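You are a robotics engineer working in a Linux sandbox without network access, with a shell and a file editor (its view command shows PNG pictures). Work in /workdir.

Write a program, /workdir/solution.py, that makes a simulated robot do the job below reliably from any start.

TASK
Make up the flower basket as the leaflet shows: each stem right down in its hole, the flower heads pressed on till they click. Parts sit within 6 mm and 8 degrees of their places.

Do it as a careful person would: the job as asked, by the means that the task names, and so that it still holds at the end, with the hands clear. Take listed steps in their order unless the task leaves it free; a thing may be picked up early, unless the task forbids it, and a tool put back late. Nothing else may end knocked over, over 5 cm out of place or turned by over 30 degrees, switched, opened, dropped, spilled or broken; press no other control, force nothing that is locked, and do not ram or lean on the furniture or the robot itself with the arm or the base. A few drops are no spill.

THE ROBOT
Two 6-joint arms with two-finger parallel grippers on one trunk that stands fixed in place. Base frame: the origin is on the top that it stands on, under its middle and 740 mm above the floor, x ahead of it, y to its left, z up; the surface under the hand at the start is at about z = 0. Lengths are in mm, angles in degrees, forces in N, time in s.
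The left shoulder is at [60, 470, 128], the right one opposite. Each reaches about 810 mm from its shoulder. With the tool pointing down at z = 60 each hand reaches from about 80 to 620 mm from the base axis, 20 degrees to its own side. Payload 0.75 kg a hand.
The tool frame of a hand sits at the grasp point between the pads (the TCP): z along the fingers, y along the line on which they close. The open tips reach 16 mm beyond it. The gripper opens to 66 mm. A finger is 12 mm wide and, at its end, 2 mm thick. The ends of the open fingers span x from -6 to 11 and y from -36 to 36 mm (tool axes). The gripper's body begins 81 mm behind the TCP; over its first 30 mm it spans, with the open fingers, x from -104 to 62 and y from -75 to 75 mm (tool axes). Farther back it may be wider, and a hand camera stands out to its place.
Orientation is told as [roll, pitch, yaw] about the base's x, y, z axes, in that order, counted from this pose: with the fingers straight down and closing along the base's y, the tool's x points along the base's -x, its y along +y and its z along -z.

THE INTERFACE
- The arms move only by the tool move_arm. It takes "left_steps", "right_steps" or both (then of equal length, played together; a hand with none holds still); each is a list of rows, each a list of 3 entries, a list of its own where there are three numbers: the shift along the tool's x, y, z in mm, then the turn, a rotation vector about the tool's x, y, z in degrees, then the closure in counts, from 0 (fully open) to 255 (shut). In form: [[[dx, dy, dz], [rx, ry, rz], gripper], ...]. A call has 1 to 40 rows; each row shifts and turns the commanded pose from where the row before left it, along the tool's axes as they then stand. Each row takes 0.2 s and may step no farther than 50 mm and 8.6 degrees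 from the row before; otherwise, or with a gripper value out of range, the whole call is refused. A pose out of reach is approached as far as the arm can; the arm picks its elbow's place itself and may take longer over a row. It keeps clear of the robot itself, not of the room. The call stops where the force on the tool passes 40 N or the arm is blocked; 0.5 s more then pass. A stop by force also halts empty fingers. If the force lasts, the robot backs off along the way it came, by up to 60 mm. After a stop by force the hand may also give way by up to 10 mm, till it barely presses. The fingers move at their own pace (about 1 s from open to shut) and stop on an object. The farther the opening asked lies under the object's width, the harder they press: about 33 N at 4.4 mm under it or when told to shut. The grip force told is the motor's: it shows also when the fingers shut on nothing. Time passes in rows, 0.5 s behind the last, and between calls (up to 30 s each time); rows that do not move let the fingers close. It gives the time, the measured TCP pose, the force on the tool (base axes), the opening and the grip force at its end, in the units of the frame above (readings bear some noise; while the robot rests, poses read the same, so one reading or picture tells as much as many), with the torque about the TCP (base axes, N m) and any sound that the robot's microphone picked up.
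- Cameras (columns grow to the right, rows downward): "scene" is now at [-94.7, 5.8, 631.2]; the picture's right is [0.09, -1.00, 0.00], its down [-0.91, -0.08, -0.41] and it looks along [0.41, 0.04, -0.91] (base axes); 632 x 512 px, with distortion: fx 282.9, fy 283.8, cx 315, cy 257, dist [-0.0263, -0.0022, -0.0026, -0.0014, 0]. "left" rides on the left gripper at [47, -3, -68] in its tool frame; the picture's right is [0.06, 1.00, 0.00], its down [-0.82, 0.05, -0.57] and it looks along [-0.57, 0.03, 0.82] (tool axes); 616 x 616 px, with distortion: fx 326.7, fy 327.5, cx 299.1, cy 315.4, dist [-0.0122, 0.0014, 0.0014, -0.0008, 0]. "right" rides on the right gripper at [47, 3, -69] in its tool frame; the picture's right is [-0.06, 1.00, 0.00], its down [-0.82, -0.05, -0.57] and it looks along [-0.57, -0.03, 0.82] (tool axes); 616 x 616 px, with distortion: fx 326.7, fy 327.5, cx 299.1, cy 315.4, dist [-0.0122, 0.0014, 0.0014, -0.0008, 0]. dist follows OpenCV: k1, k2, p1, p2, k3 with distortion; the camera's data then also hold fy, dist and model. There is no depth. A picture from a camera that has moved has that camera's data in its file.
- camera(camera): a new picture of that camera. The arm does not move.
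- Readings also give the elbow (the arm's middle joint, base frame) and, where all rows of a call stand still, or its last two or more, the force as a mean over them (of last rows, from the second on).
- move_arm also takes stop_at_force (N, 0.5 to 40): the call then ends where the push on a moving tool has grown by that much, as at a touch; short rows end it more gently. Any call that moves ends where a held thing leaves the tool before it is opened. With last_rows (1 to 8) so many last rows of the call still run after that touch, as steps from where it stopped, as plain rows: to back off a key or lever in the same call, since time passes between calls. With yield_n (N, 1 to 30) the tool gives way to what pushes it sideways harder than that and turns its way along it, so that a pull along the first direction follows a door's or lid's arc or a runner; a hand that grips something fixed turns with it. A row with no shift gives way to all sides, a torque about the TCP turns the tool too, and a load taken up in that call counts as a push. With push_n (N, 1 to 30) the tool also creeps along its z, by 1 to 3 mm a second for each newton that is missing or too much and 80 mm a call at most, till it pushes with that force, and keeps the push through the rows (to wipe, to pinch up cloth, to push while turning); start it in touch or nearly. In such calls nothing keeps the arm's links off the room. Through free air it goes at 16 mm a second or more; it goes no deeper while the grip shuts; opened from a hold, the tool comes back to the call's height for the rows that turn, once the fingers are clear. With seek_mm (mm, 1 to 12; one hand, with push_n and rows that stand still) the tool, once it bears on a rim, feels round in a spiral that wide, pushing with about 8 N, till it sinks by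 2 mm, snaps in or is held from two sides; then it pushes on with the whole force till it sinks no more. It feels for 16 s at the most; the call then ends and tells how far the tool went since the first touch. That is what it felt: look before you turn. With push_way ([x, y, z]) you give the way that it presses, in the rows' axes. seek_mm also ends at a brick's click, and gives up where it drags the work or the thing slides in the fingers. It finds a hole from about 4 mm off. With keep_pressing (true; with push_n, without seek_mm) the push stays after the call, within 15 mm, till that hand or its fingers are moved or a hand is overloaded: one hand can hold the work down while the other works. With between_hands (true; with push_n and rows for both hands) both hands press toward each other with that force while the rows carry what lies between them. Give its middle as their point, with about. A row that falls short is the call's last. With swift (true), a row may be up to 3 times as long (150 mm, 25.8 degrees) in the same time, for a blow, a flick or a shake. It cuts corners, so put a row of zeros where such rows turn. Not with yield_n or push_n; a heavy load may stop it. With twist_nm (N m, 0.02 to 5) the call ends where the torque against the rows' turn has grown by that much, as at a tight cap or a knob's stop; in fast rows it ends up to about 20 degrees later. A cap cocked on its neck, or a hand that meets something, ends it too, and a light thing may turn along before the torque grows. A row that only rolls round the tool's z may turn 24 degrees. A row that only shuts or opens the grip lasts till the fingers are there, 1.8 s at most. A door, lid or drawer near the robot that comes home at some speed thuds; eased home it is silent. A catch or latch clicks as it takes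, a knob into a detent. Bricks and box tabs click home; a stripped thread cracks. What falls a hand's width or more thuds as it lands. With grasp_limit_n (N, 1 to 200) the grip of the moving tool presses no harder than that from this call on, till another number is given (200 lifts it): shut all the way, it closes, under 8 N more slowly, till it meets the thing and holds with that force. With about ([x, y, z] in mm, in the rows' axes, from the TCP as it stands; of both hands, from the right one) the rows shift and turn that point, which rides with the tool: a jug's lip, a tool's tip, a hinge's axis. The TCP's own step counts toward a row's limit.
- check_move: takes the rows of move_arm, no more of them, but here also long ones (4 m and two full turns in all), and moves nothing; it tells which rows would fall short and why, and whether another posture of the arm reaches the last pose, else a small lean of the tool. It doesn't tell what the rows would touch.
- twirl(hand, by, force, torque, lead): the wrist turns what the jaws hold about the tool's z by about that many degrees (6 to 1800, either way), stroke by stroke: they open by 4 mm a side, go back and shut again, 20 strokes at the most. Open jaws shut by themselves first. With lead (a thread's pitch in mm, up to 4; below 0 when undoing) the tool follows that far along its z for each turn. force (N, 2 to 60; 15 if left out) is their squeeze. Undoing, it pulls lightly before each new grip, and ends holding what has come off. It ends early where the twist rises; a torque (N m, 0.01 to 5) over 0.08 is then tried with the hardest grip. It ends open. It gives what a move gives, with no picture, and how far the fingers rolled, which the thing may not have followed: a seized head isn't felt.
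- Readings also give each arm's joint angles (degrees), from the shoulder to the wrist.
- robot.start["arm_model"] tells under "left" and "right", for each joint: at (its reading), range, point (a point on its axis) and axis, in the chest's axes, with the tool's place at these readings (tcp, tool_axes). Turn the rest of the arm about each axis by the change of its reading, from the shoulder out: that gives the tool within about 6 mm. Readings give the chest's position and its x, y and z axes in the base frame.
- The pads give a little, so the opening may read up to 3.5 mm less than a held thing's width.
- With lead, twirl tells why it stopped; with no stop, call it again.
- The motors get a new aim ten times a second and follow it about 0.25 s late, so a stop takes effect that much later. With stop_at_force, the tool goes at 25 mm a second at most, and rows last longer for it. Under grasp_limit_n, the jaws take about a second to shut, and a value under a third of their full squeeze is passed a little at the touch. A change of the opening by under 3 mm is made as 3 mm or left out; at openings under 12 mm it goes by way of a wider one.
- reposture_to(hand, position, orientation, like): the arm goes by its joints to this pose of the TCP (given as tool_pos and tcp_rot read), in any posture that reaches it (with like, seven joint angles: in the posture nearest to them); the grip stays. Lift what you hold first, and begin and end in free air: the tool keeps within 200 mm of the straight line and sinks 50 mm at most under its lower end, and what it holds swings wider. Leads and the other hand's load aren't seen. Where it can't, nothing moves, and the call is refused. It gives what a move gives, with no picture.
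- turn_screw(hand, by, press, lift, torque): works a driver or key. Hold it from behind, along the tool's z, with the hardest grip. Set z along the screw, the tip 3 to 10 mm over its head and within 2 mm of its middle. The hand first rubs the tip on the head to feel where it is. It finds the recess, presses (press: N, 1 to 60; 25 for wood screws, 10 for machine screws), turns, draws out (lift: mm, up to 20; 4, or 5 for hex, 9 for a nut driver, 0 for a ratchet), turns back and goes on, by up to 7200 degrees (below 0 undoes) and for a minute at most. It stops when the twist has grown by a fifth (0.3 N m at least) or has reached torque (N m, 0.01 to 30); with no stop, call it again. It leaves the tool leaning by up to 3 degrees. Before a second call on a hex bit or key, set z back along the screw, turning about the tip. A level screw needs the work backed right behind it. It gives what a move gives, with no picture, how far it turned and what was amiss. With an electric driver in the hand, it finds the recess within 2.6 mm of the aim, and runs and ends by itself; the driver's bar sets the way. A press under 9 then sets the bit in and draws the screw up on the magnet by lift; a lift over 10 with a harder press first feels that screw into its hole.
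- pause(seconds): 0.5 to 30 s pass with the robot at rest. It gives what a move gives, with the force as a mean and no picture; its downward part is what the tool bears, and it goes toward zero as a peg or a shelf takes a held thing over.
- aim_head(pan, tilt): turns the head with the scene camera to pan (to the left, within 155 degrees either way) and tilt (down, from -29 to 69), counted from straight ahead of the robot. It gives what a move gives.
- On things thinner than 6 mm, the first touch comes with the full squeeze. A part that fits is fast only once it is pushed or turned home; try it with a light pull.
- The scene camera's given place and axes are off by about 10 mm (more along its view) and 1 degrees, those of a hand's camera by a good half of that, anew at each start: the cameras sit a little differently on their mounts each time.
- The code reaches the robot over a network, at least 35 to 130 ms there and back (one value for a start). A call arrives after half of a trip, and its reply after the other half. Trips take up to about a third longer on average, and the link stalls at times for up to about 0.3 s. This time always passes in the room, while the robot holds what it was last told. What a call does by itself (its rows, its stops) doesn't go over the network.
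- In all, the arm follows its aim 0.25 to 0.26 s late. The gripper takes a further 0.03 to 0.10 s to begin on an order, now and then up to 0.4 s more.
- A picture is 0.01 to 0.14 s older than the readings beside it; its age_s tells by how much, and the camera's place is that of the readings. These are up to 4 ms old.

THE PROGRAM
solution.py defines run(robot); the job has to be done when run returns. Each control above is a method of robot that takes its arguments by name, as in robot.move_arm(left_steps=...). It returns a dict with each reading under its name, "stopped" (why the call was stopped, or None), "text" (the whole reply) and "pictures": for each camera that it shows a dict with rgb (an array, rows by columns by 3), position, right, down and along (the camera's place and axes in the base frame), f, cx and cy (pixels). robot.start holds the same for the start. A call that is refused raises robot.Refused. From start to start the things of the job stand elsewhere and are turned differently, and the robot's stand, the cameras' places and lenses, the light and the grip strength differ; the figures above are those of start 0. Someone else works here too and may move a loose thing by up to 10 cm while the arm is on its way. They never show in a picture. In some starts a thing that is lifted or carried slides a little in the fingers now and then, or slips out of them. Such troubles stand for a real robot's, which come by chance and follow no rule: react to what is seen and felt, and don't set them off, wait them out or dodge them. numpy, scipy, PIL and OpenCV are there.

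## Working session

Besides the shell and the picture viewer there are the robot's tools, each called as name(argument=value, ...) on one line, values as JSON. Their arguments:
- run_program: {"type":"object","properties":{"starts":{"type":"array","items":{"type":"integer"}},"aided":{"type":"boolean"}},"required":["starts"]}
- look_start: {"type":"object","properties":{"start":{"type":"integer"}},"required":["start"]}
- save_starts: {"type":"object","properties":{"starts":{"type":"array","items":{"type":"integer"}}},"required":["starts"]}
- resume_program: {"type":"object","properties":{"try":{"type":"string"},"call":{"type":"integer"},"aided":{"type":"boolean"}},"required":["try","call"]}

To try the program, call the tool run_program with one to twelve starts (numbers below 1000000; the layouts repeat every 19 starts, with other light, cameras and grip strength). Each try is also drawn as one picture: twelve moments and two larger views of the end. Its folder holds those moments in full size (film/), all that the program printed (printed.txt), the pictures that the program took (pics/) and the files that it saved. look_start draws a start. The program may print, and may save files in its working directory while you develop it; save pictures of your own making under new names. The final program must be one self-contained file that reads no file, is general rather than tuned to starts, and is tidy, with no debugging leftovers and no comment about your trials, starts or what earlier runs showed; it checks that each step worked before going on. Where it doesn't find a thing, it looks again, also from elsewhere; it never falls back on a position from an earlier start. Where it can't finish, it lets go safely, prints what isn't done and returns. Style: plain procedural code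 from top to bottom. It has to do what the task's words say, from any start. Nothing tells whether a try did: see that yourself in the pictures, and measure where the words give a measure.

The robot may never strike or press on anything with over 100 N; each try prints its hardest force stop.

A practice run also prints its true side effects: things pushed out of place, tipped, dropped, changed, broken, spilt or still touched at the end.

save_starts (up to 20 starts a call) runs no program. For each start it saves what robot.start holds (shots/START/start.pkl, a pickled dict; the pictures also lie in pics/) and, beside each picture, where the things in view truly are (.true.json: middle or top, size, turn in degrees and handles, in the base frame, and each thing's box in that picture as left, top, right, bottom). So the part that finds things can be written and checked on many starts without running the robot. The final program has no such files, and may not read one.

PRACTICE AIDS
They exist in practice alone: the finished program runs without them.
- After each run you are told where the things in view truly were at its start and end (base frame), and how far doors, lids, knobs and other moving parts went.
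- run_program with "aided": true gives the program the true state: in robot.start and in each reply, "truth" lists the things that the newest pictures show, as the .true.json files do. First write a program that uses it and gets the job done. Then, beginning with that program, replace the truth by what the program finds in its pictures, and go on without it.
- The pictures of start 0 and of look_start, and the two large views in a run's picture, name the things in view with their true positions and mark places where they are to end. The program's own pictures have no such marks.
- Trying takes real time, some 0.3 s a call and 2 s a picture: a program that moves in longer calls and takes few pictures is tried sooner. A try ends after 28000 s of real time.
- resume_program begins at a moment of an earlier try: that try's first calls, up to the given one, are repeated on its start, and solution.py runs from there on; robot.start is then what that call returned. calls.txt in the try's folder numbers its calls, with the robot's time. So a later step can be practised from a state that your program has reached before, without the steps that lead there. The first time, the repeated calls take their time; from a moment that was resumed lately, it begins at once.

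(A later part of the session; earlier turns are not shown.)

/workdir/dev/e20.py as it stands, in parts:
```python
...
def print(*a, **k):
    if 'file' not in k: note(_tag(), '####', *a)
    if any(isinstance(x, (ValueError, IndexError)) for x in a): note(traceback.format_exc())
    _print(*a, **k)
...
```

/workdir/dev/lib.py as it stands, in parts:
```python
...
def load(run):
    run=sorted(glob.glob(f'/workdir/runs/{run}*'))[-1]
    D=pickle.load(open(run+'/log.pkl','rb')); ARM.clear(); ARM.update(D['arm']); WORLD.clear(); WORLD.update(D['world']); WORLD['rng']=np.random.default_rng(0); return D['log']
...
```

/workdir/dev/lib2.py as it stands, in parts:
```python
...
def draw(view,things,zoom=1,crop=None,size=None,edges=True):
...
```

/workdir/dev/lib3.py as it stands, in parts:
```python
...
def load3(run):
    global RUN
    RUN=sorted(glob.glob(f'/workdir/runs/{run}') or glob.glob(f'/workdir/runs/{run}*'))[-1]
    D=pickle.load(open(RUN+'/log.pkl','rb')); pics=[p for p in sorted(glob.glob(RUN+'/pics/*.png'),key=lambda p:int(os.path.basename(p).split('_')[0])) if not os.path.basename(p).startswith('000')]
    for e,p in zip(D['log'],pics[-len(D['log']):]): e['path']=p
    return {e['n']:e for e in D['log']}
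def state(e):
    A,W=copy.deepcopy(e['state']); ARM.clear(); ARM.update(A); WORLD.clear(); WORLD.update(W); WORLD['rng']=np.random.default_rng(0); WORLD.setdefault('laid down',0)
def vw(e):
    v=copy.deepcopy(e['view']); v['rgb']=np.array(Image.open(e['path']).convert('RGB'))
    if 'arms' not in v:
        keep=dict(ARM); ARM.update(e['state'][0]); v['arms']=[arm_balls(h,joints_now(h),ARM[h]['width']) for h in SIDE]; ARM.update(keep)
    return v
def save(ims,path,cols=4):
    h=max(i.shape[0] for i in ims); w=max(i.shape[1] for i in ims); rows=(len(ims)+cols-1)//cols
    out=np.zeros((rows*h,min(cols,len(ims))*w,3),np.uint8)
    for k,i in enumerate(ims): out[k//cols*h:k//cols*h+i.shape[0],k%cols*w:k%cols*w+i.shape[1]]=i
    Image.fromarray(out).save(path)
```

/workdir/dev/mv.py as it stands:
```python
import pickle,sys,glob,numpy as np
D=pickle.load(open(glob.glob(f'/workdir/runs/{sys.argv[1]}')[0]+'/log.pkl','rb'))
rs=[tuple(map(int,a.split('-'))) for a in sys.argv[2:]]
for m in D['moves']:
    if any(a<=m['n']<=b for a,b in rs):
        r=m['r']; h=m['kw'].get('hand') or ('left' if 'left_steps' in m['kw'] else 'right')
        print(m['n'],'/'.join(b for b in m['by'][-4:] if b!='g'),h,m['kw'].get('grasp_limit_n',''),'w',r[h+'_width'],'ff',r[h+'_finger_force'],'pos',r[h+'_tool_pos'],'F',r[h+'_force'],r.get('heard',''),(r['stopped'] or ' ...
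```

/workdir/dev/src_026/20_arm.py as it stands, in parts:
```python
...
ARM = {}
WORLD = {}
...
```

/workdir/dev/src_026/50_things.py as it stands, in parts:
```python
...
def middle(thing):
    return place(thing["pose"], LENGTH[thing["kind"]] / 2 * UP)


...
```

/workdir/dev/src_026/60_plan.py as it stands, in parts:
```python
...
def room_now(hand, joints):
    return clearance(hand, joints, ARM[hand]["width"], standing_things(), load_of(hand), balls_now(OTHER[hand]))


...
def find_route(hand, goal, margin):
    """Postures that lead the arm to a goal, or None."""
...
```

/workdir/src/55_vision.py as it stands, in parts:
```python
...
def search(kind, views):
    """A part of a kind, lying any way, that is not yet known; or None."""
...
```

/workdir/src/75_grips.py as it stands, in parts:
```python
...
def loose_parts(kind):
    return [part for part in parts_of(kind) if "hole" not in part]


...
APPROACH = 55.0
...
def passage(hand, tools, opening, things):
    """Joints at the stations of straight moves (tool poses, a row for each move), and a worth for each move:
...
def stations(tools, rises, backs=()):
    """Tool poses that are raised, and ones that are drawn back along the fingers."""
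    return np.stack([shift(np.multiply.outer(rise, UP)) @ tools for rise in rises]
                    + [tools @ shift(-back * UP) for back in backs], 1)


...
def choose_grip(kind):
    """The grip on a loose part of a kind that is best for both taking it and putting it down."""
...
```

```bash
cd /workdir && cat > /tmp/a.py <<'E'
exec(open('/workdir/dev/lib3.py').read())
ims=[]
for run,last,kind in (('027_start43',698,'cosmos head'),('027_start45',534,'cosmos head'),('027_start51',167,'leaf sprig'),('027_start43',391,'long stem'),('027_start43',144,'leaf sprig'),('027_start38',244,'short stem')):
    L=load3(run); ns=[n for n in L if n<=last][-3:]
    state(L[last]); views=[vw(L[n]) for n in ns]
    p=search(kind,views)
    ims+=[draw(v,[p],3,(middle(p),70),210) for v in views]
save(ims,'/tmp/a.png',6)
E
python /tmp/a.py; sed -n '/DROP long/,/choose_grip/p' runs/027_start43/notes.txt | cut -c1-170;  sed -n '/DROP leaf/,+12p' runs/027_start51/notes.txt | cut -c1-170; sed -n '/DROP cosmos/,+22p' runs/027_start45/notes.txt | cut -c1-170
```

```text
[362 t440] DROP long stem share 1.0 [296.36  41.26 249.49]
[364 t443] #### Trouble: the arm stopped on its way: the held thing left the tool
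[364 t443] > take_stock 
[367 t446] > seek long stem
[373 t452] search long stem [298.32  41.65  75.77] tilt 1.5 worth 1.05 true-est [-5.32 -0.65  1.23] tilt 0 z [22.0, 131.0] 
[385 t469] search long stem [296.72  44.25  75.27] tilt 0.4 worth 1.26 true-est [-3.72 -3.25  1.73] tilt 0 z [22.0, 131.0] 
[391 t474] search long stem [285.15  30.6   70.57] tilt 127.3 worth 1.10 true-est [ 7.85 10.4   6.43] tilt 0 z [22.0, 131.0] 
[412 t500] search long stem [299.66  43.76  71.73] tilt 0.3 worth 1.06 true-est [-6.66 -2.76  5.27] tilt 0 z [22.0, 131.0] 
[419 t508] search long stem [372.42 505.01  48.2 ] tilt 114.9 worth 1.25 true-est [ -21.42 -447.01   28.8 ] tilt 0 z [22.0, 131.0] 
[461 t558] search long stem [330.72 -11.87  69.7 ] tilt 121.4 worth 1.00 true-est [-37.72  52.87   7.3 ] tilt 0 z [22.0, 131.0] 
[468 t569] search long stem [385.34  84.21  33.16] tilt 125.8 worth 0.87 true-est [-34.34 -26.21  43.84] tilt 0 z [22.0, 131.0] 
[475 t577] search long stem [300.3   47.6   84.44] tilt 2.4 worth 0.92 true-est [-7.3  -6.6  -7.44] tilt 0 z [22.0, 131.0] 
[481 t584] search long stem [235.26 446.24  92.  ] tilt 122.0 worth 0.90 true-est [ 115.74 -388.24  -15.  ] tilt 0 z [22.0, 131.0] 
[487 t591] search long stem [383.72 534.68  35.21] tilt 131.2 worth 0.89 true-est [ -32.72 -476.68   41.79] tilt 0 z [22.0, 131.0] 
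[499 t604] search long stem [296.88  43.45  74.93] tilt 1.2 worth 1.28 true-est [-3.88 -2.45  2.07] tilt 0 z [22.0, 131.0] 
[499 t604] choose_grip == long stem [ 323.43 -132.56   58.16] tilt 0.1 hold ['right', 95.0, 30.0, 9.0] worth 8.2 open 33.6 lean 30 
[154 t170] DROP leaf sprig share 0.2 [ 418.94 -305.6   119.1 ]
[156 t172] #### Trouble: the arm stopped on its way: the held thing left the tool
[156 t172] > take_stock 
[160 t177] > seek leaf sprig
[167 t186] search leaf sprig [ 506.13 -359.32   13.88] tilt 77.7 worth 1.38 true-est [ 3.87  0.32 -3.88] tilt 80 z [-16.0, 36.0] 
[173 t192] search leaf sprig [ 507.   -361.06   13.11] tilt 77.9 worth 1.67 true-est [ 3.    2.06 -3.11] tilt 80 z [-16.0, 36.0] 
[173 t192] choose_grip == leaf sprig [ 507.   -361.06   13.11] tilt 77.9 hold ['right', 65.0, 40.0, 9.0] worth 7.3 open 48 lean 38 
[176 t196] settle 0.96 leaf sprig [ 507.78 -363.11   13.5 ] tilt 78.6 true-est [ 2.22  4.11 -3.5 ] tilt 80 z [-16.0, 36.0] 
[181 t203] pick_up width 20.7 
[187 t209] settle 0.86 leaf sprig [305.5  -35.76 158.71] tilt 2.6 true-est [-0.5   0.76  1.29] tilt 2 z [115.0, 204.0] 
[187 t209] measure foot in seat [-0.09 -0.57 93.4 ] tilt 2.6 in hand [43.48 -0.43 60.34] basket [337.25  14.59  -0.93] width 20.7 
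[187 t209] hover hole 8 worth 7.7 q [ 70.96  15.03 105.92 -46.67  37.39  76.03] 
[191 t212] settle 0.86 leaf sprig [303.12 -38.65 114.72] tilt 0.2 true-est [-0.12  1.65  1.28] tilt 2 z [71.0, 160.0] 
[521 t679] DROP cosmos head share 1.0 [269.6  122.97 181.8 ]
!! 522 heard: thud
[523 t682] #### Trouble: the arm stopped on its way: the held thing left the tool
[523 t682] > take_stock 
[527 t686] > seek cosmos head
[534 t696] search cosmos head [121.84 274.22  16.22] tilt 130.5 worth 0.95 true-est [-9.84  6.78 -3.22] tilt 180 z [0.0, 25.0] 
[540 t704] search cosmos head [112.56 279.16  11.84] tilt 174.6 worth 1.80 true-est [-0.56  1.84  1.16] tilt 180 z [0.0, 25.0] 
[540 t704] choose_grip == cosmos head [112.56 279.16  11.84] tilt 174.6 hold ['left', 4.5, 130.0, 12.5] worth -14.5 open 37.2 lean 46 
[543 t708] settle 0.85 cosmos head [113.57 277.37  11.89] tilt 174.8 true-est [-1.57  3.63  1.11] tilt 180 z [0.0, 25.0] 
[549 t721] pick_up width 10.4 
[549 t721] > lay_down 
[552 t733] relax load 0 snaps 2 
[554 t737] > take_stock 
[557 t740] > seek cosmos head
[565 t752] search cosmos head [123.34 201.26  14.21] tilt 51.6 worth 1.86 true-est [-0.34  1.74 -0.21] tilt 51 z [-15.0, 43.0] 
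[565 t752] choose_grip == cosmos head [123.34 201.26  14.21] tilt 51.6 hold ['left', 18.0, 30.0, 9.0] worth 8.1 open 66 lean 22 
[568 t756] settle 0.93 cosmos head [124.03 200.85  14.32] tilt 52.0 true-est [-1.03  2.15 -0.32] tilt 51 z [-15.0, 43.0] 
[573 t764] pick_up width 32.2 
[578 t768] settle 0.92 short stem [244.5   60.12  64.78] tilt 1.3 true-est [-1.5   1.88 -2.78] tilt 0 z [22.0, 101.0] 
[578 t768] settle 0.89 cosmos head [238.87  61.31 152.88] tilt 1.6 true-est [-0.87 -0.31 -0.88] tilt 1 z [139.0, 165.0] 
[578 t768] measure foot in seat [-4.76 -0.39 44.61] tilt 1.7 in hand [15.76  1.29 21.11] basket [299.78  48.67   0.2 ] width 32.2 
[578 t768] hover hole 5 worth 8.5 q [ 70.44   3.81 110.83 -16.11  37.5   29.43] 
[585 t775] settle 0.89 short stem [244.78  59.8   62.69] tilt 1.0 true-est [-1.78  2.2  -0.69] tilt 0 z [22.0, 101.0] 
```

View /tmp/a.png

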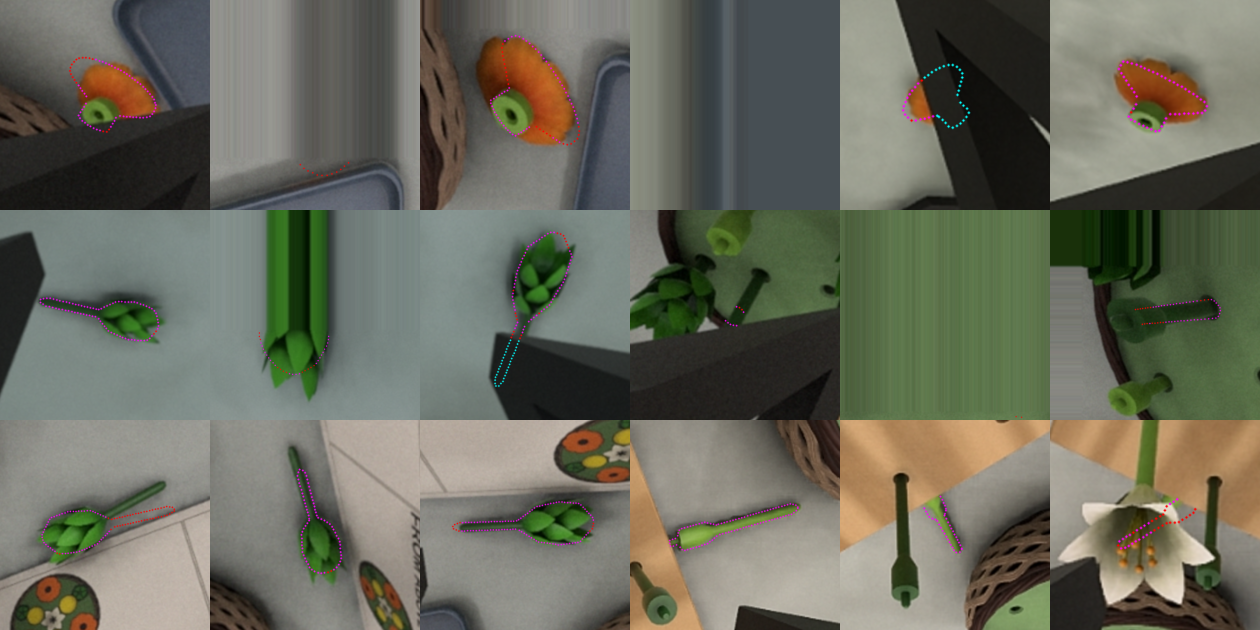

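```bash
cd /workdir && sed -n '/DROP short/,+14p' runs/027_start49/notes.txt | cut -c1-190; python dev/mv.py 027_start49 312-331;  sed -n '/> lay_down/,+22p' runs/027_start47/notes.txt | cut -c1-190;  python dev/mv.py 027_start47 290-296; sed -n '/> lay_down/,+12p' runs/027_start45/notes.txt | head -14| cut -c1-190; python dev/mv.py 027_start45 260-267
```

```text
[297 t372] DROP short stem share 0.6 [ 289.72 -191.27  178.35]
!! 298 heard: thud
[299 t374] #### Trouble: the arm stopped on its way: the held thing left the tool
[299 t374] > take_stock 
[303 t379] > seek short stem
[310 t389] search short stem [ 318.88 -165.01    5.01] tilt 87.5 worth 1.64 true-est [-6.88 -3.99 -0.01] tilt 87 z [-4.0, 15.0] 
[310 t389] choose_grip == short stem [ 318.88 -165.01    5.01] tilt 87.5 hold ['right', 18.0, 140.0, 12.5] worth -52.2 open 16.6 lean 56 
[315 t398] settle 0.92 short stem [ 320.51 -168.09    4.83] tilt 87.0 true-est [-8.51 -0.91  0.17] tilt 87 z [-4.0, 15.0] 
!! 317 stopped in row 5 (right hand): the force on the tool passed its limit at 40 N (the readings are from after the stop); the commanded pose is now the measured one
[317 t402] #### Trouble: the arm stopped: stopped in row 5 (right hand): the force on the tool passed its limit at 40 N (the readings are from after the stop); the commanded pose is now the 
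[317 t402] > take_stock 
[322 t410] choose_grip == short stem [ 320.51 -168.09    4.83] tilt 87.0 hold ['right', 18.0, 140.0, 12.5] worth -52.1 open 16.6 lean 54 
[326 t415] settle 0.92 short stem [ 318.76 -166.81    4.24] tilt 87.1 true-est [-6.76 -2.19  0.76] tilt 87 z [-4.0, 15.0] 
!! 329 stopped in row 3 (right hand): the force on the tool passed its limit at 41 N (the readings are from after the stop); the commanded pose is now the measured one
[329 t419] #### Trouble: the hand could not be set in place
312 travel/drive/swing/swing right  w 17.0 ff 0.2 pos [404.6, -28.3, 306.1] F [5.7, 9.5, -1.2]  
313 travel/drive/swing/swing right  w 17.0 ff 0.1 pos [237.7, -157.0, 95.8] F [1.4, 7.7, -4.3]  
314 travel/drive/swing/swing right  w 17.0 ff 0.1 pos [236.6, -158.9, 41.8] F [-0.3, 1.7, 3.5]  
316 pick_up/move_straight/follow right  w 17.0 ff 0.1 pos [265.3, -156.5, 22.0] F [-1.7, -5.4, 3.4]  
317 pick_up/move_straight/follow right  w 16.6 ff 0.1 pos [272.7, -151.5, 17.0] F [1.3, -2.7, 0.0]  stopped in row 5 (right hand): the force on the tool passed 
318 take_stock/withdraw/move_straight/follow right  w 17.0 ff 0.1 pos [246.9, -156.6, 67.4] F [2.4, 6.7, -5.8]  
319 travel/drive/swing/swing right  w 17.0 ff 0.1 pos [248.5, -154.8, 121.2] F [1.0, -0.7, -6.1]  
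320 travel/drive/swing/swing right  w 17.0 ff 0.0 pos [334.1, -121.2, 261.4] F [0.8, 1.2, -6.1]  
321 travel/drive/swing/swing right  w 17.0 ff 0.2 pos [404.3, -417.2, 327.7] F [-7.5, -2.3, -7.0]  
323 take_step/pick_up/set_opening right 200 w 17.0 ff 0.0 pos [404.3, -417.4, 327.9] F [-6.8, -1.2, -6.1]  
324 travel/drive/swing/swing right  w 17.0 ff 0.0 pos [192.2, -168.5, 166.6] F [-1.1, 0.9, 4.1]  
325 travel/drive/swing/swing right  w 17.0 ff 0.1 pos [249.2, -162.9, 55.9] F [0.1, 2.8, 3.7]  
327 pick_up/move_straight/follow right  w 17.0 ff 0.1 pos [274.2, -158.7, 35.4] F [-2.2, -3.5, 3.5]  
328 pick_up/move_straight/follow right  w 18.9 ff 4.6 pos [283.6, -157.4, 27.8] F [-18.2, -21.1, 24.9]  
329 come_to/nudge/follow right  w 16.6 ff 0.1 pos [284.3, -157.2, 27.8] F [1.4, -1.3, -0.5]  stopped in row 3 (right hand): the force on the tool passed 
330 take_stock/withdraw/move_straight/follow right  w 17.0 ff 0.1 pos [233.2, -163.1, 51.4] F [0.7, 3.0, -4.8]  
331 travel/drive/swing/swing right  w 17.0 ff 0.0 pos [233.0, -166.4, 221.7] F [0.0, 0.5, -4.6]  
[274 t348] > lay_down 
[278 t356] relax load 0 snaps 0 
[280 t360] > take_stock 
[282 t362] > seek short stem
[289 t371] search short stem [ 164.33 -155.19    4.73] tilt 87.2 worth 1.93 true-est [-3.33 -0.81  0.27] tilt 87 z [-4.0, 14.0] 
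[289 t371] choose_grip == short stem [ 164.33 -155.19    4.73] tilt 87.2 hold ['right', 65.0, 50.0, 9.0] worth -1.5 open 22.6 lean 37 
[292 t375] settle 0.96 short stem [ 165.31 -154.03    4.61] tilt 87.4 true-est [-4.31 -1.97  0.39] tilt 87 z [-4.0, 14.0] 
!! 294 stopped in row 5 (right hand): the force on the tool passed its limit at 44 N (the readings are from after the stop); the commanded pose is now the measured one
[294 t379] #### Trouble: the arm stopped: stopped in row 5 (right hand): the force on the tool passed its limit at 44 N (the readings are from after the stop); the commanded pose is now the 
[294 t379] > take_stock 
[298 t384] choose_grip == short stem [ 165.31 -154.03    4.61] tilt 87.4 hold ['right', 65.0, 50.0, 9.0] worth -4.7 open 22.6 lean 37 
[302 t389] settle 0.96 short stem [ 164.93 -154.33    4.43] tilt 87.4 true-est [-3.93 -1.67  0.57] tilt 87 z [-4.0, 14.0] 
!! 304 stopped in row 5 (right hand): the force on the tool passed its limit at 44 N (the readings are from after the stop); the commanded pose is now the measured one
[304 t393] #### Trouble: the arm stopped: stopped in row 5 (right hand): the force on the tool passed its limit at 44 N (the readings are from after the stop); the commanded pose is now the 
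[304 t393] > take_stock 
[308 t398] choose_grip == short stem [ 164.93 -154.33    4.43] tilt 87.4 hold ['right', 65.0, -40.0, 12.5] worth -6.3 open 22.6 lean 47 
[312 t404] settle 0.91 short stem [ 165.48 -154.39    4.2 ] tilt 87.0 true-est [-4.48 -1.61  0.8 ] tilt 87 z [-4.0, 14.0] 
!! 316 stopped in row 3 (right hand): the force on the tool passed its limit at 44 N (the readings are from after the stop); the commanded pose is now the measured one
[316 t410] #### Trouble: the hand could not be set in place
[316 t410] > take_stock 
[320 t416] choose_grip == short stem [ 165.48 -154.39    4.2 ] tilt 87.0 hold ['right', 65.0, 60.0, 12.5] worth -1.3 open 22.6 lean 27 
[323 t420] settle 0.96 short stem [ 165.19 -154.1     4.19] tilt 87.3 true-est [-4.19 -1.9   0.81] tilt 87 z [-4.0, 14.0] 
[327 t427] pick_up width 10.4 
[554 t707] > lay_down 
[557 t713] relax load 0 snaps 2 
[559 t716] > take_stock 
[562 t720] > seek cosmos head
[569 t728] search cosmos head [127.11 108.16  12.39] tilt 0.0 worth 1.78 true-est [-3.11  2.84  0.61] tilt 0 z [0.0, 25.0] 
[569 t728] choose_grip == cosmos head [127.11 108.16  12.39] tilt 0.0 hold ['right', 18.0, 30.0, 9.0] worth 6.9 open 66 lean 30 
[573 t732] settle 0.93 cosmos head [129.4  112.53  12.56] tilt 0.3 true-est [-5.4  -1.53  0.44] tilt 0 z [0.0, 25.0] 
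[578 t741] pick_up width 32.0 
[584 t746] settle 0.94 short stem [ 350.72 -130.8    61.95] tilt 0.0 true-est [-3.72  0.8   0.05] tilt 0 z [22.0, 101.0] 
[584 t746] settle 0.89 cosmos head [ 350.84 -133.97  159.01] tilt 0.5 true-est [-4.84  0.97 -0.01] tilt 1 z [146.0, 172.0] 
[584 t746] measure foot in seat [ 1.99 -3.64 52.32] tilt 0.8 in hand [14.41 -2.92 23.66] basket [329.4  -78.64  -0.09] width 32.0 
[584 t746] hover hole 6 worth 8.1 q [ 40.77   6.02 108.6   28.02  45.16 -57.55] 
[591 t753] settle 0.95 short stem [ 350.67 -130.39   61.39] tilt 0.2 true-est [-3.67  0.39  0.61] tilt 0 z [22.0, 101.0] 
[591 t753] settle 0.94 cosmos head [ 348.49 -130.7   121.2 ] tilt 0.8 true-est [-4.49 -0.3  -0.2 ] tilt 1 z [108.0, 134.0] 
[591 t753] measure foot in seat [-2.11 -0.74 14.84] tilt 1.1 in hand [14.11 -1.35 22.71] basket [329.11 -78.61  -0.03] width 42.5 
[600 t763] come_to miss [0.39 0.61 0.81] 
[601 t764] lower to -2.0: [0.79 0.91 1.57] F [1.5 0.7 7.2] 
!! 603 heard: snap
[604 t769] relax load 6.0 snaps 3 
[608 t772] settle 0.95 cosmos head [ 350.46 -130.42  107.06] tilt 0.2 true-est [-4.46  0.42 -0.06] tilt 0 z [94.0, 119.0] 
[608 t772] choose_grip == pompom head [358.92 180.08  23.82] tilt 0.1 hold ['left', 24.0, 30.0, 9.0] worth 8.9 open 54 lean 30 
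[611 t776] settle 0.93 pompom head [359.17 179.48  23.86] tilt 0.2 true-est [-3.17  0.52  0.14] tilt 0 z [4.0, 44.0] 
[616 t785] pick_up width 22.9 
290 take_step/pick_up/set_opening right 200 w 22.1 ff 0.1 pos [204.9, -231.0, 161.2] F [4.1, 4.5, 1.4]  
291 travel/drive/swing/swing right  w 22.1 ff 0.0 pos [112.4, -198.2, 55.6] F [0.3, 0.6, 3.6]  
293 pick_up/move_straight/follow right  w 22.1 ff 0.0 pos [127.5, -183.1, 29.6] F [-1.2, -5.3, 1.9]  
294 pick_up/move_straight/follow right  w 22.3 ff 0.3 pos [134.1, -173.9, 16.0] F [0.4, -3.4, 1.6]  stopped in row 5 (right hand): the force on the tool passed 
295 take_stock/withdraw/move_straight/follow right  w 22.1 ff 0.0 pos [134.9, -175.5, 72.7] F [1.4, 0.7, -6.3]  
296 travel/drive/swing/swing right  w 22.1 ff 0.0 pos [342.3, -248.0, 243.4] F [-3.9, -5.6, -4.3]  
[236 t303] > lay_down 
[240 t311] relax load 0 snaps 0 
[242 t315] > take_stock 
[244 t317] > survey basket
[248 t322] > seek short stem
[256 t331] search short stem [ 412.06 -472.35    4.15] tilt 86.7 worth 1.87 true-est [-1.06  2.35  0.85] tilt 87 z [-4.0, 14.0] 
[256 t331] choose_grip == short stem [ 412.06 -472.35    4.15] tilt 86.7 hold ['right', 65.0, -40.0, 12.5] worth -6.3 open 22.6 lean 47 
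[260 t338] settle 0.91 short stem [ 413.18 -476.14    3.49] tilt 85.5 true-est [-2.18  6.14  1.51] tilt 87 z [-4.0, 14.0] 
!! 265 stopped in row 1 (right hand): the force on the tool passed its limit at 50 N (the readings are from after the stop); the commanded pose is now the measured one
[267 t348] #### Trouble: the short stem was not gripped as planned
[267 t348] > take_stock 
[270 t352] > seek short stem
[277 t360] search short stem [ 416.84 -467.14    4.33] tilt 86.7 worth 1.89 true-est [-0.84  2.14  0.67] tilt 87 z [-4.0, 14.0] 
[549 t721] > lay_down 
261 pick_up/move_straight/follow right  w 22.4 ff 0.1 pos [370.0, -454.2, 28.3] F [-6.3, -1.7, 2.6]  
262 pick_up/move_straight/follow right  w 21.1 ff 0.0 pos [382.0, -460.3, 15.4] F [-18.8, 1.7, 17.3]  
263 come_to/nudge/follow right  w 23.0 ff 1.5 pos [383.3, -459.4, 15.5] F [-17.9, 4.2, 24.3]  
264 come_to/nudge/follow right  w 23.0 ff 1.8 pos [383.3, -459.5, 15.4] F [-23.1, 6.3, 30.4]  
265 take_step/pick_up/set_opening right 200 w 20.9 ff 0.1 pos [384.0, -460.1, 15.4] F [-2.0, 0.4, 3.4]  stopped in row 1 (right hand): the force on the tool passed 
266 take_step/pick_up/set_opening right 200 w 21.2 ff 0.0 pos [383.9, -460.2, 15.4] F [-1.2, 0.8, 2.9]  
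267 pick_up/withdraw/move_straight/follow right  w 21.6 ff 0.1 pos [385.4, -457.7, 76.3] F [0.4, -1.1, -6.2]  
```

```bash
cd /workdir && cat > /tmp/a.py <<'E'
exec(open('/workdir/dev/lib3.py').read())
L=load3('027_start49'); ims=[]
for n in (303,306,308,310,315,326):
    if n not in L: continue
    e=L[n]; state(e); v=vw(e)
    ims.append(draw(v,[p for p in loose_parts('short stem')],1,None,410))
save(ims,'/tmp/a.png',3)
E
python /tmp/a.py
```

```text
(no output)
```

View /tmp/a.png

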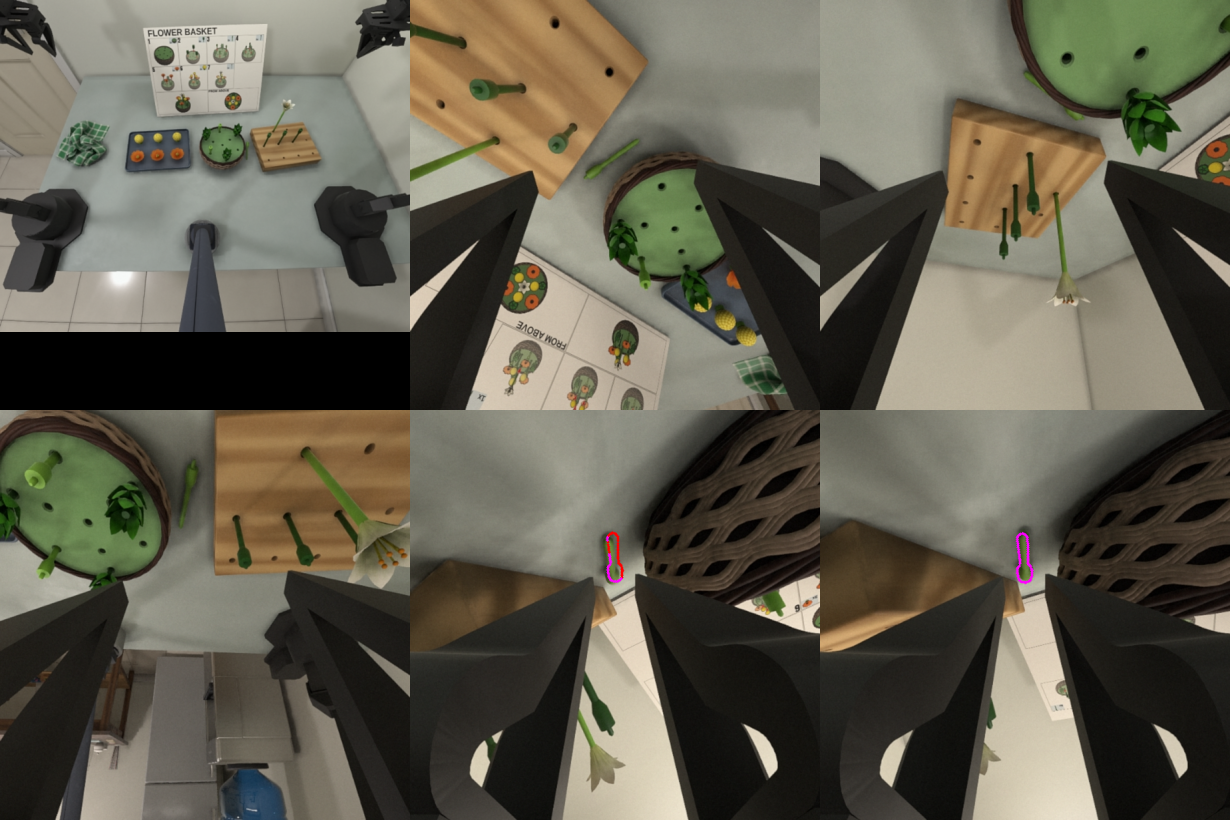

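```bash
cd /workdir && grep -h -B3 -A3 'no free way' runs/027_start*/notes.txt | cut -c1-200
```

```text
[125 t158] relax load 0.0 snaps 0 
[129 t161] settle 0.89 leaf sprig [299.83 -11.86  65.73] tilt 1.0 true-est [-1.83  3.86  0.27] tilt 2 z [22.0, 111.0] 
[129 t161] choose_grip == leaf sprig [ 433.84 -303.09    9.9 ] tilt 79.9 hold ['right', 65.0, 80.0, 9.0] worth -4.2 open 37 lean 0 
[131 t166] #### Trouble: no free way for the arm
[131 t166] > take_stock 
[135 t172] choose_grip == leaf sprig [ 433.84 -303.09    9.9 ] tilt 79.9 hold ['right', 29.0, 80.0, 12.5] worth -5.1 open 15.8 lean 12 
[138 t176] settle 0.94 leaf sprig [ 434.01 -302.71   10.32] tilt 80.4 true-est [ 1.99  4.71 -0.32] tilt 80 z [-16.0, 36.0] 
--
[144 t182] relax load 0.0 snaps 0 
[148 t186] settle 0.93 leaf sprig [251.23 -79.11  64.39] tilt 0.3 true-est [-9.23 -1.89  1.61] tilt 2 z [21.0, 111.0] 
[148 t186] choose_grip == leaf sprig [ 439.42 -398.63   12.25] tilt 80.3 hold ['right', 29.0, 80.0, 12.5] worth -5.1 open 15.8 lean 35 
[150 t190] #### Trouble: no free way for the arm
[150 t190] > take_stock 
[154 t196] choose_grip == leaf sprig [ 439.42 -398.63   12.25] tilt 80.3 hold ['right', 29.0, 90.0, 12.5] worth -5.4 open 15.8 lean 26 
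[157 t200] settle 0.94 leaf sprig [ 440.06 -399.59   12.44] tilt 80.3 true-est [-8.06 -4.41 -2.44] tilt 80 z [-12.0, 32.0] 
--
[404 t511] choose_grip == cosmos head [224.77 293.71  16.48] tilt 0.1 hold ['left', 18.0, 10.0, 9.0] worth 6.7 open 66 lean 10 
[407 t515] settle 0.92 cosmos head [225.3  293.67  16.57] tilt 0.1 true-est [ 2.7  -0.67  0.43] tilt 0 z [4.0, 29.0] 
[412 t524] pick_up width 31.5 
[416 t529] #### Trouble: no free way for the arm
[416 t529] > take_stock 
[426 t542] settle 0.95 short stem [223.67 -34.94  61.35] tilt 0.7 true-est [ 2.33 -2.06  0.65] tilt 0 z [22.0, 101.0] 
[426 t542] settle 0.90 cosmos head [222.25 -37.22 162.05] tilt 0.7 true-est [ 1.75 -1.78 -1.05] tilt 1 z [149.0, 174.0] 
--
[450 t544] measure foot in seat [ 0.71  1.59 16.12] tilt 1.0 in hand [ 9.93  0.08 24.69] basket [293.11  26.73   0.16] width 43.0 
[453 t547] come_to miss [-0.05  0.1   0.87] 
[454 t549] lower to -2.0: [-0.01 -1.89  4.42] F [ 0.8 -1.2  4. ] 
[459 t552] #### Trouble: no free way for the arm
[459 t552] > take_stock 
[470 t565] settle 0.83 short stem [345.57  46.7   63.68] tilt 1.3 true-est [ 1.43 -1.7  -1.68] tilt 0 z [22.0, 101.0] 
[470 t565] settle 0.90 cosmos head [339.73  44.41 159.31] tilt 0.8 true-est [ 2.27 -2.41  0.69] tilt 1 z [147.0, 173.0] 
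--
[375 t473] relax load 0.0 snaps 0 
[379 t476] settle 0.74 long stem [ 307.03 -103.43   76.81] tilt 1.4 true-est [-2.03  3.43  0.19] tilt 1 z [22.0, 131.0] 
[379 t476] choose_grip == long stem [  82.35 -296.59    4.27] tilt 87.7 hold ['right', 95.0, 70.0, 12.5] worth -0.6 open 22.6 lean 18 
[382 t481] #### Trouble: no free way for the arm
[382 t481] > take_stock 
[384 t484] choose_grip == long stem [  82.35 -296.59    4.27] tilt 87.7 hold ['right', 95.0, 70.0, 12.5] worth -3.6 open 22.6 lean 18 
[385 t485] #### Trouble: no free way for the arm
[385 t485] > take_stock 
[386 t485] choose_grip == long stem [  82.35 -296.59    4.27] tilt 87.7 hold ['right', 95.0, 80.0, 12.5] worth -3.5 open 22.6 lean 14 
[390 t490] settle 0.95 long stem [  83.79 -295.35    4.2 ] tilt 87.8 true-est [0.21 1.35 0.8 ] tilt 88 z [-5.0, 15.0] 
```

```bash
cd /workdir && cat > /tmp/a.py <<'E'
exec(open('/workdir/dev/lib3.py').read())
import time
for run,n,kind in (('027_start41',129,'leaf sprig'),('027_start49',148,'leaf sprig'),('027_start54',379,'long stem')):
    L=load3(run); e=L[n]; state(e); WORLD['scene']=vw(L[max(k for k in L if k<=n and L[k]['view']['camera']=='scene' and 'overview' in L[k]['stack'])])
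    g=choose_grip(kind); hand=g['hand']; part=g['part']
    joints = passage(hand, stations((part["pose"] @ g["tool"])[None], (0, 55), [APPROACH]), 0, [])[0][0]
    ARM[hand]['width']=g['opening']
    print(run,g['hold'],'from',ARM[hand]['aim'],'to',joints[2],'room',room_now(hand,[ARM[hand]['aim'],joints[2]]))
    for k in range(3):
        t=time.time(); print('  ',[None if r is None else len(r) for r in (find_route(hand,joints[2],16),find_route(hand,joints[2],6))],time.time()-t)
E
python /tmp/a.py; python dev/mv.py 027_start50 412-418;python dev/mv.py 027_start53 454-461; python - <<'E'
import pickle
for r,ns in (('50',range(412,418)),('53',range(454,461))):
    D=pickle.load(open(f'/workdir/runs/027_start{r}/log.pkl','rb'))
    for e in D['log']:
        if e['n'] in ns: print(r,e['n'],e['view']['camera'],e['stack'][-4:])
E
```

```text
027_start41 ('right', 65, np.int64(80), np.float64(9.0)) from [ 91.29  27.77 117.15  79.02 -71.17 -35.14] to [ 26.57  17.68  95.59   0.12  66.64 -51.22] room [12.22  3.73]
   [None, 3] 0.45706915855407715
   [None, None] 0.2591817378997803
   [None, 3] 0.4545011520385742
027_start49 ('right', 29, np.int64(80), np.float64(12.5)) from [101.98  30.44 119.28  92.72 -90.26 -31.27] to [  0.14  38.54  70.57  13.37 103.81 -70.65] room [12.58 20.  ]
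   [None, None] 0.09981894493103027
   [None, None] 0.07689404487609863
   [None, None] 0.12229108810424805
027_start54 ('right', 95, np.int64(70), np.float64(12.5)) from [ 53.99  -2.02 106.9    6.11  44.37 -10.97] to [ 49.3  -14.89 140.28  14.79  66.75  43.28] room [18.07 12.34]
   [2, 2] 0.13191819190979004
   [None, 3] 0.44293880462646484
   [None, 2] 0.4371645450592041
412 pick_up/withdraw/move_straight/follow left  w 31.5 ff 31.0 pos [226.3, 287.5, 90.5] F [0.6, 0.5, -6.1]  
413 travel/drive/swing/swing left  w 31.5 ff 30.4 pos [220.6, -40.0, 177.2] F [-5.0, 12.0, -5.3]  
416 measure/watch/set_opening right 200 w 65.8 ff 0.1 pos [230.2, -117.4, 136.2] F [-0.7, 0.6, 1.0]  
417 run/take_stock/set_opening left 200 w 31.5 ff 30.7 pos [220.5, -41.2, 177.6] F [-3.3, 9.6, -3.5]  
418 travel/drive/swing/swing left  w 31.5 ff 31.2 pos [411.4, 407.4, 332.6] F [8.1, -1.5, 4.9]  
454 lower/move_straight/follow left  w 43.0 ff 24.4 pos [278.7, -40.9, 124.9] F [0.8, -1.2, 4.0]  
455 set_in_place/line_up/move_straight/follow left  w 43.0 ff 23.7 pos [280.4, -40.1, 134.0] F [0.6, -1.8, -6.0]  
458 travel_to_best/drive/swing/swing right  w 65.5 ff 0.1 pos [208.4, -85.0, 152.6] F [-0.7, 8.6, -1.8]  
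460 run/take_stock/set_opening left 200 w 43.0 ff 23.7 pos [280.7, -40.4, 136.5] F [1.7, -3.1, -5.1]  
461 take_stock/withdraw/move_straight/follow left  w 43.0 ff 23.8 pos [282.4, -39.9, 191.4] F [-5.8, 9.1, -5.2]  
50 414 left ['run', 'take_step', 'g', 'hover']
50 415 scene ['run', 'take_step', 'g', 'hover']
53 456 left ['run', 'run', 'take_step', 'set_in_place']
53 457 scene ['run', 'run', 'take_step', 'set_in_place']
53 459 right ['set_in_place', 'g', 'measure', 'watch']
```

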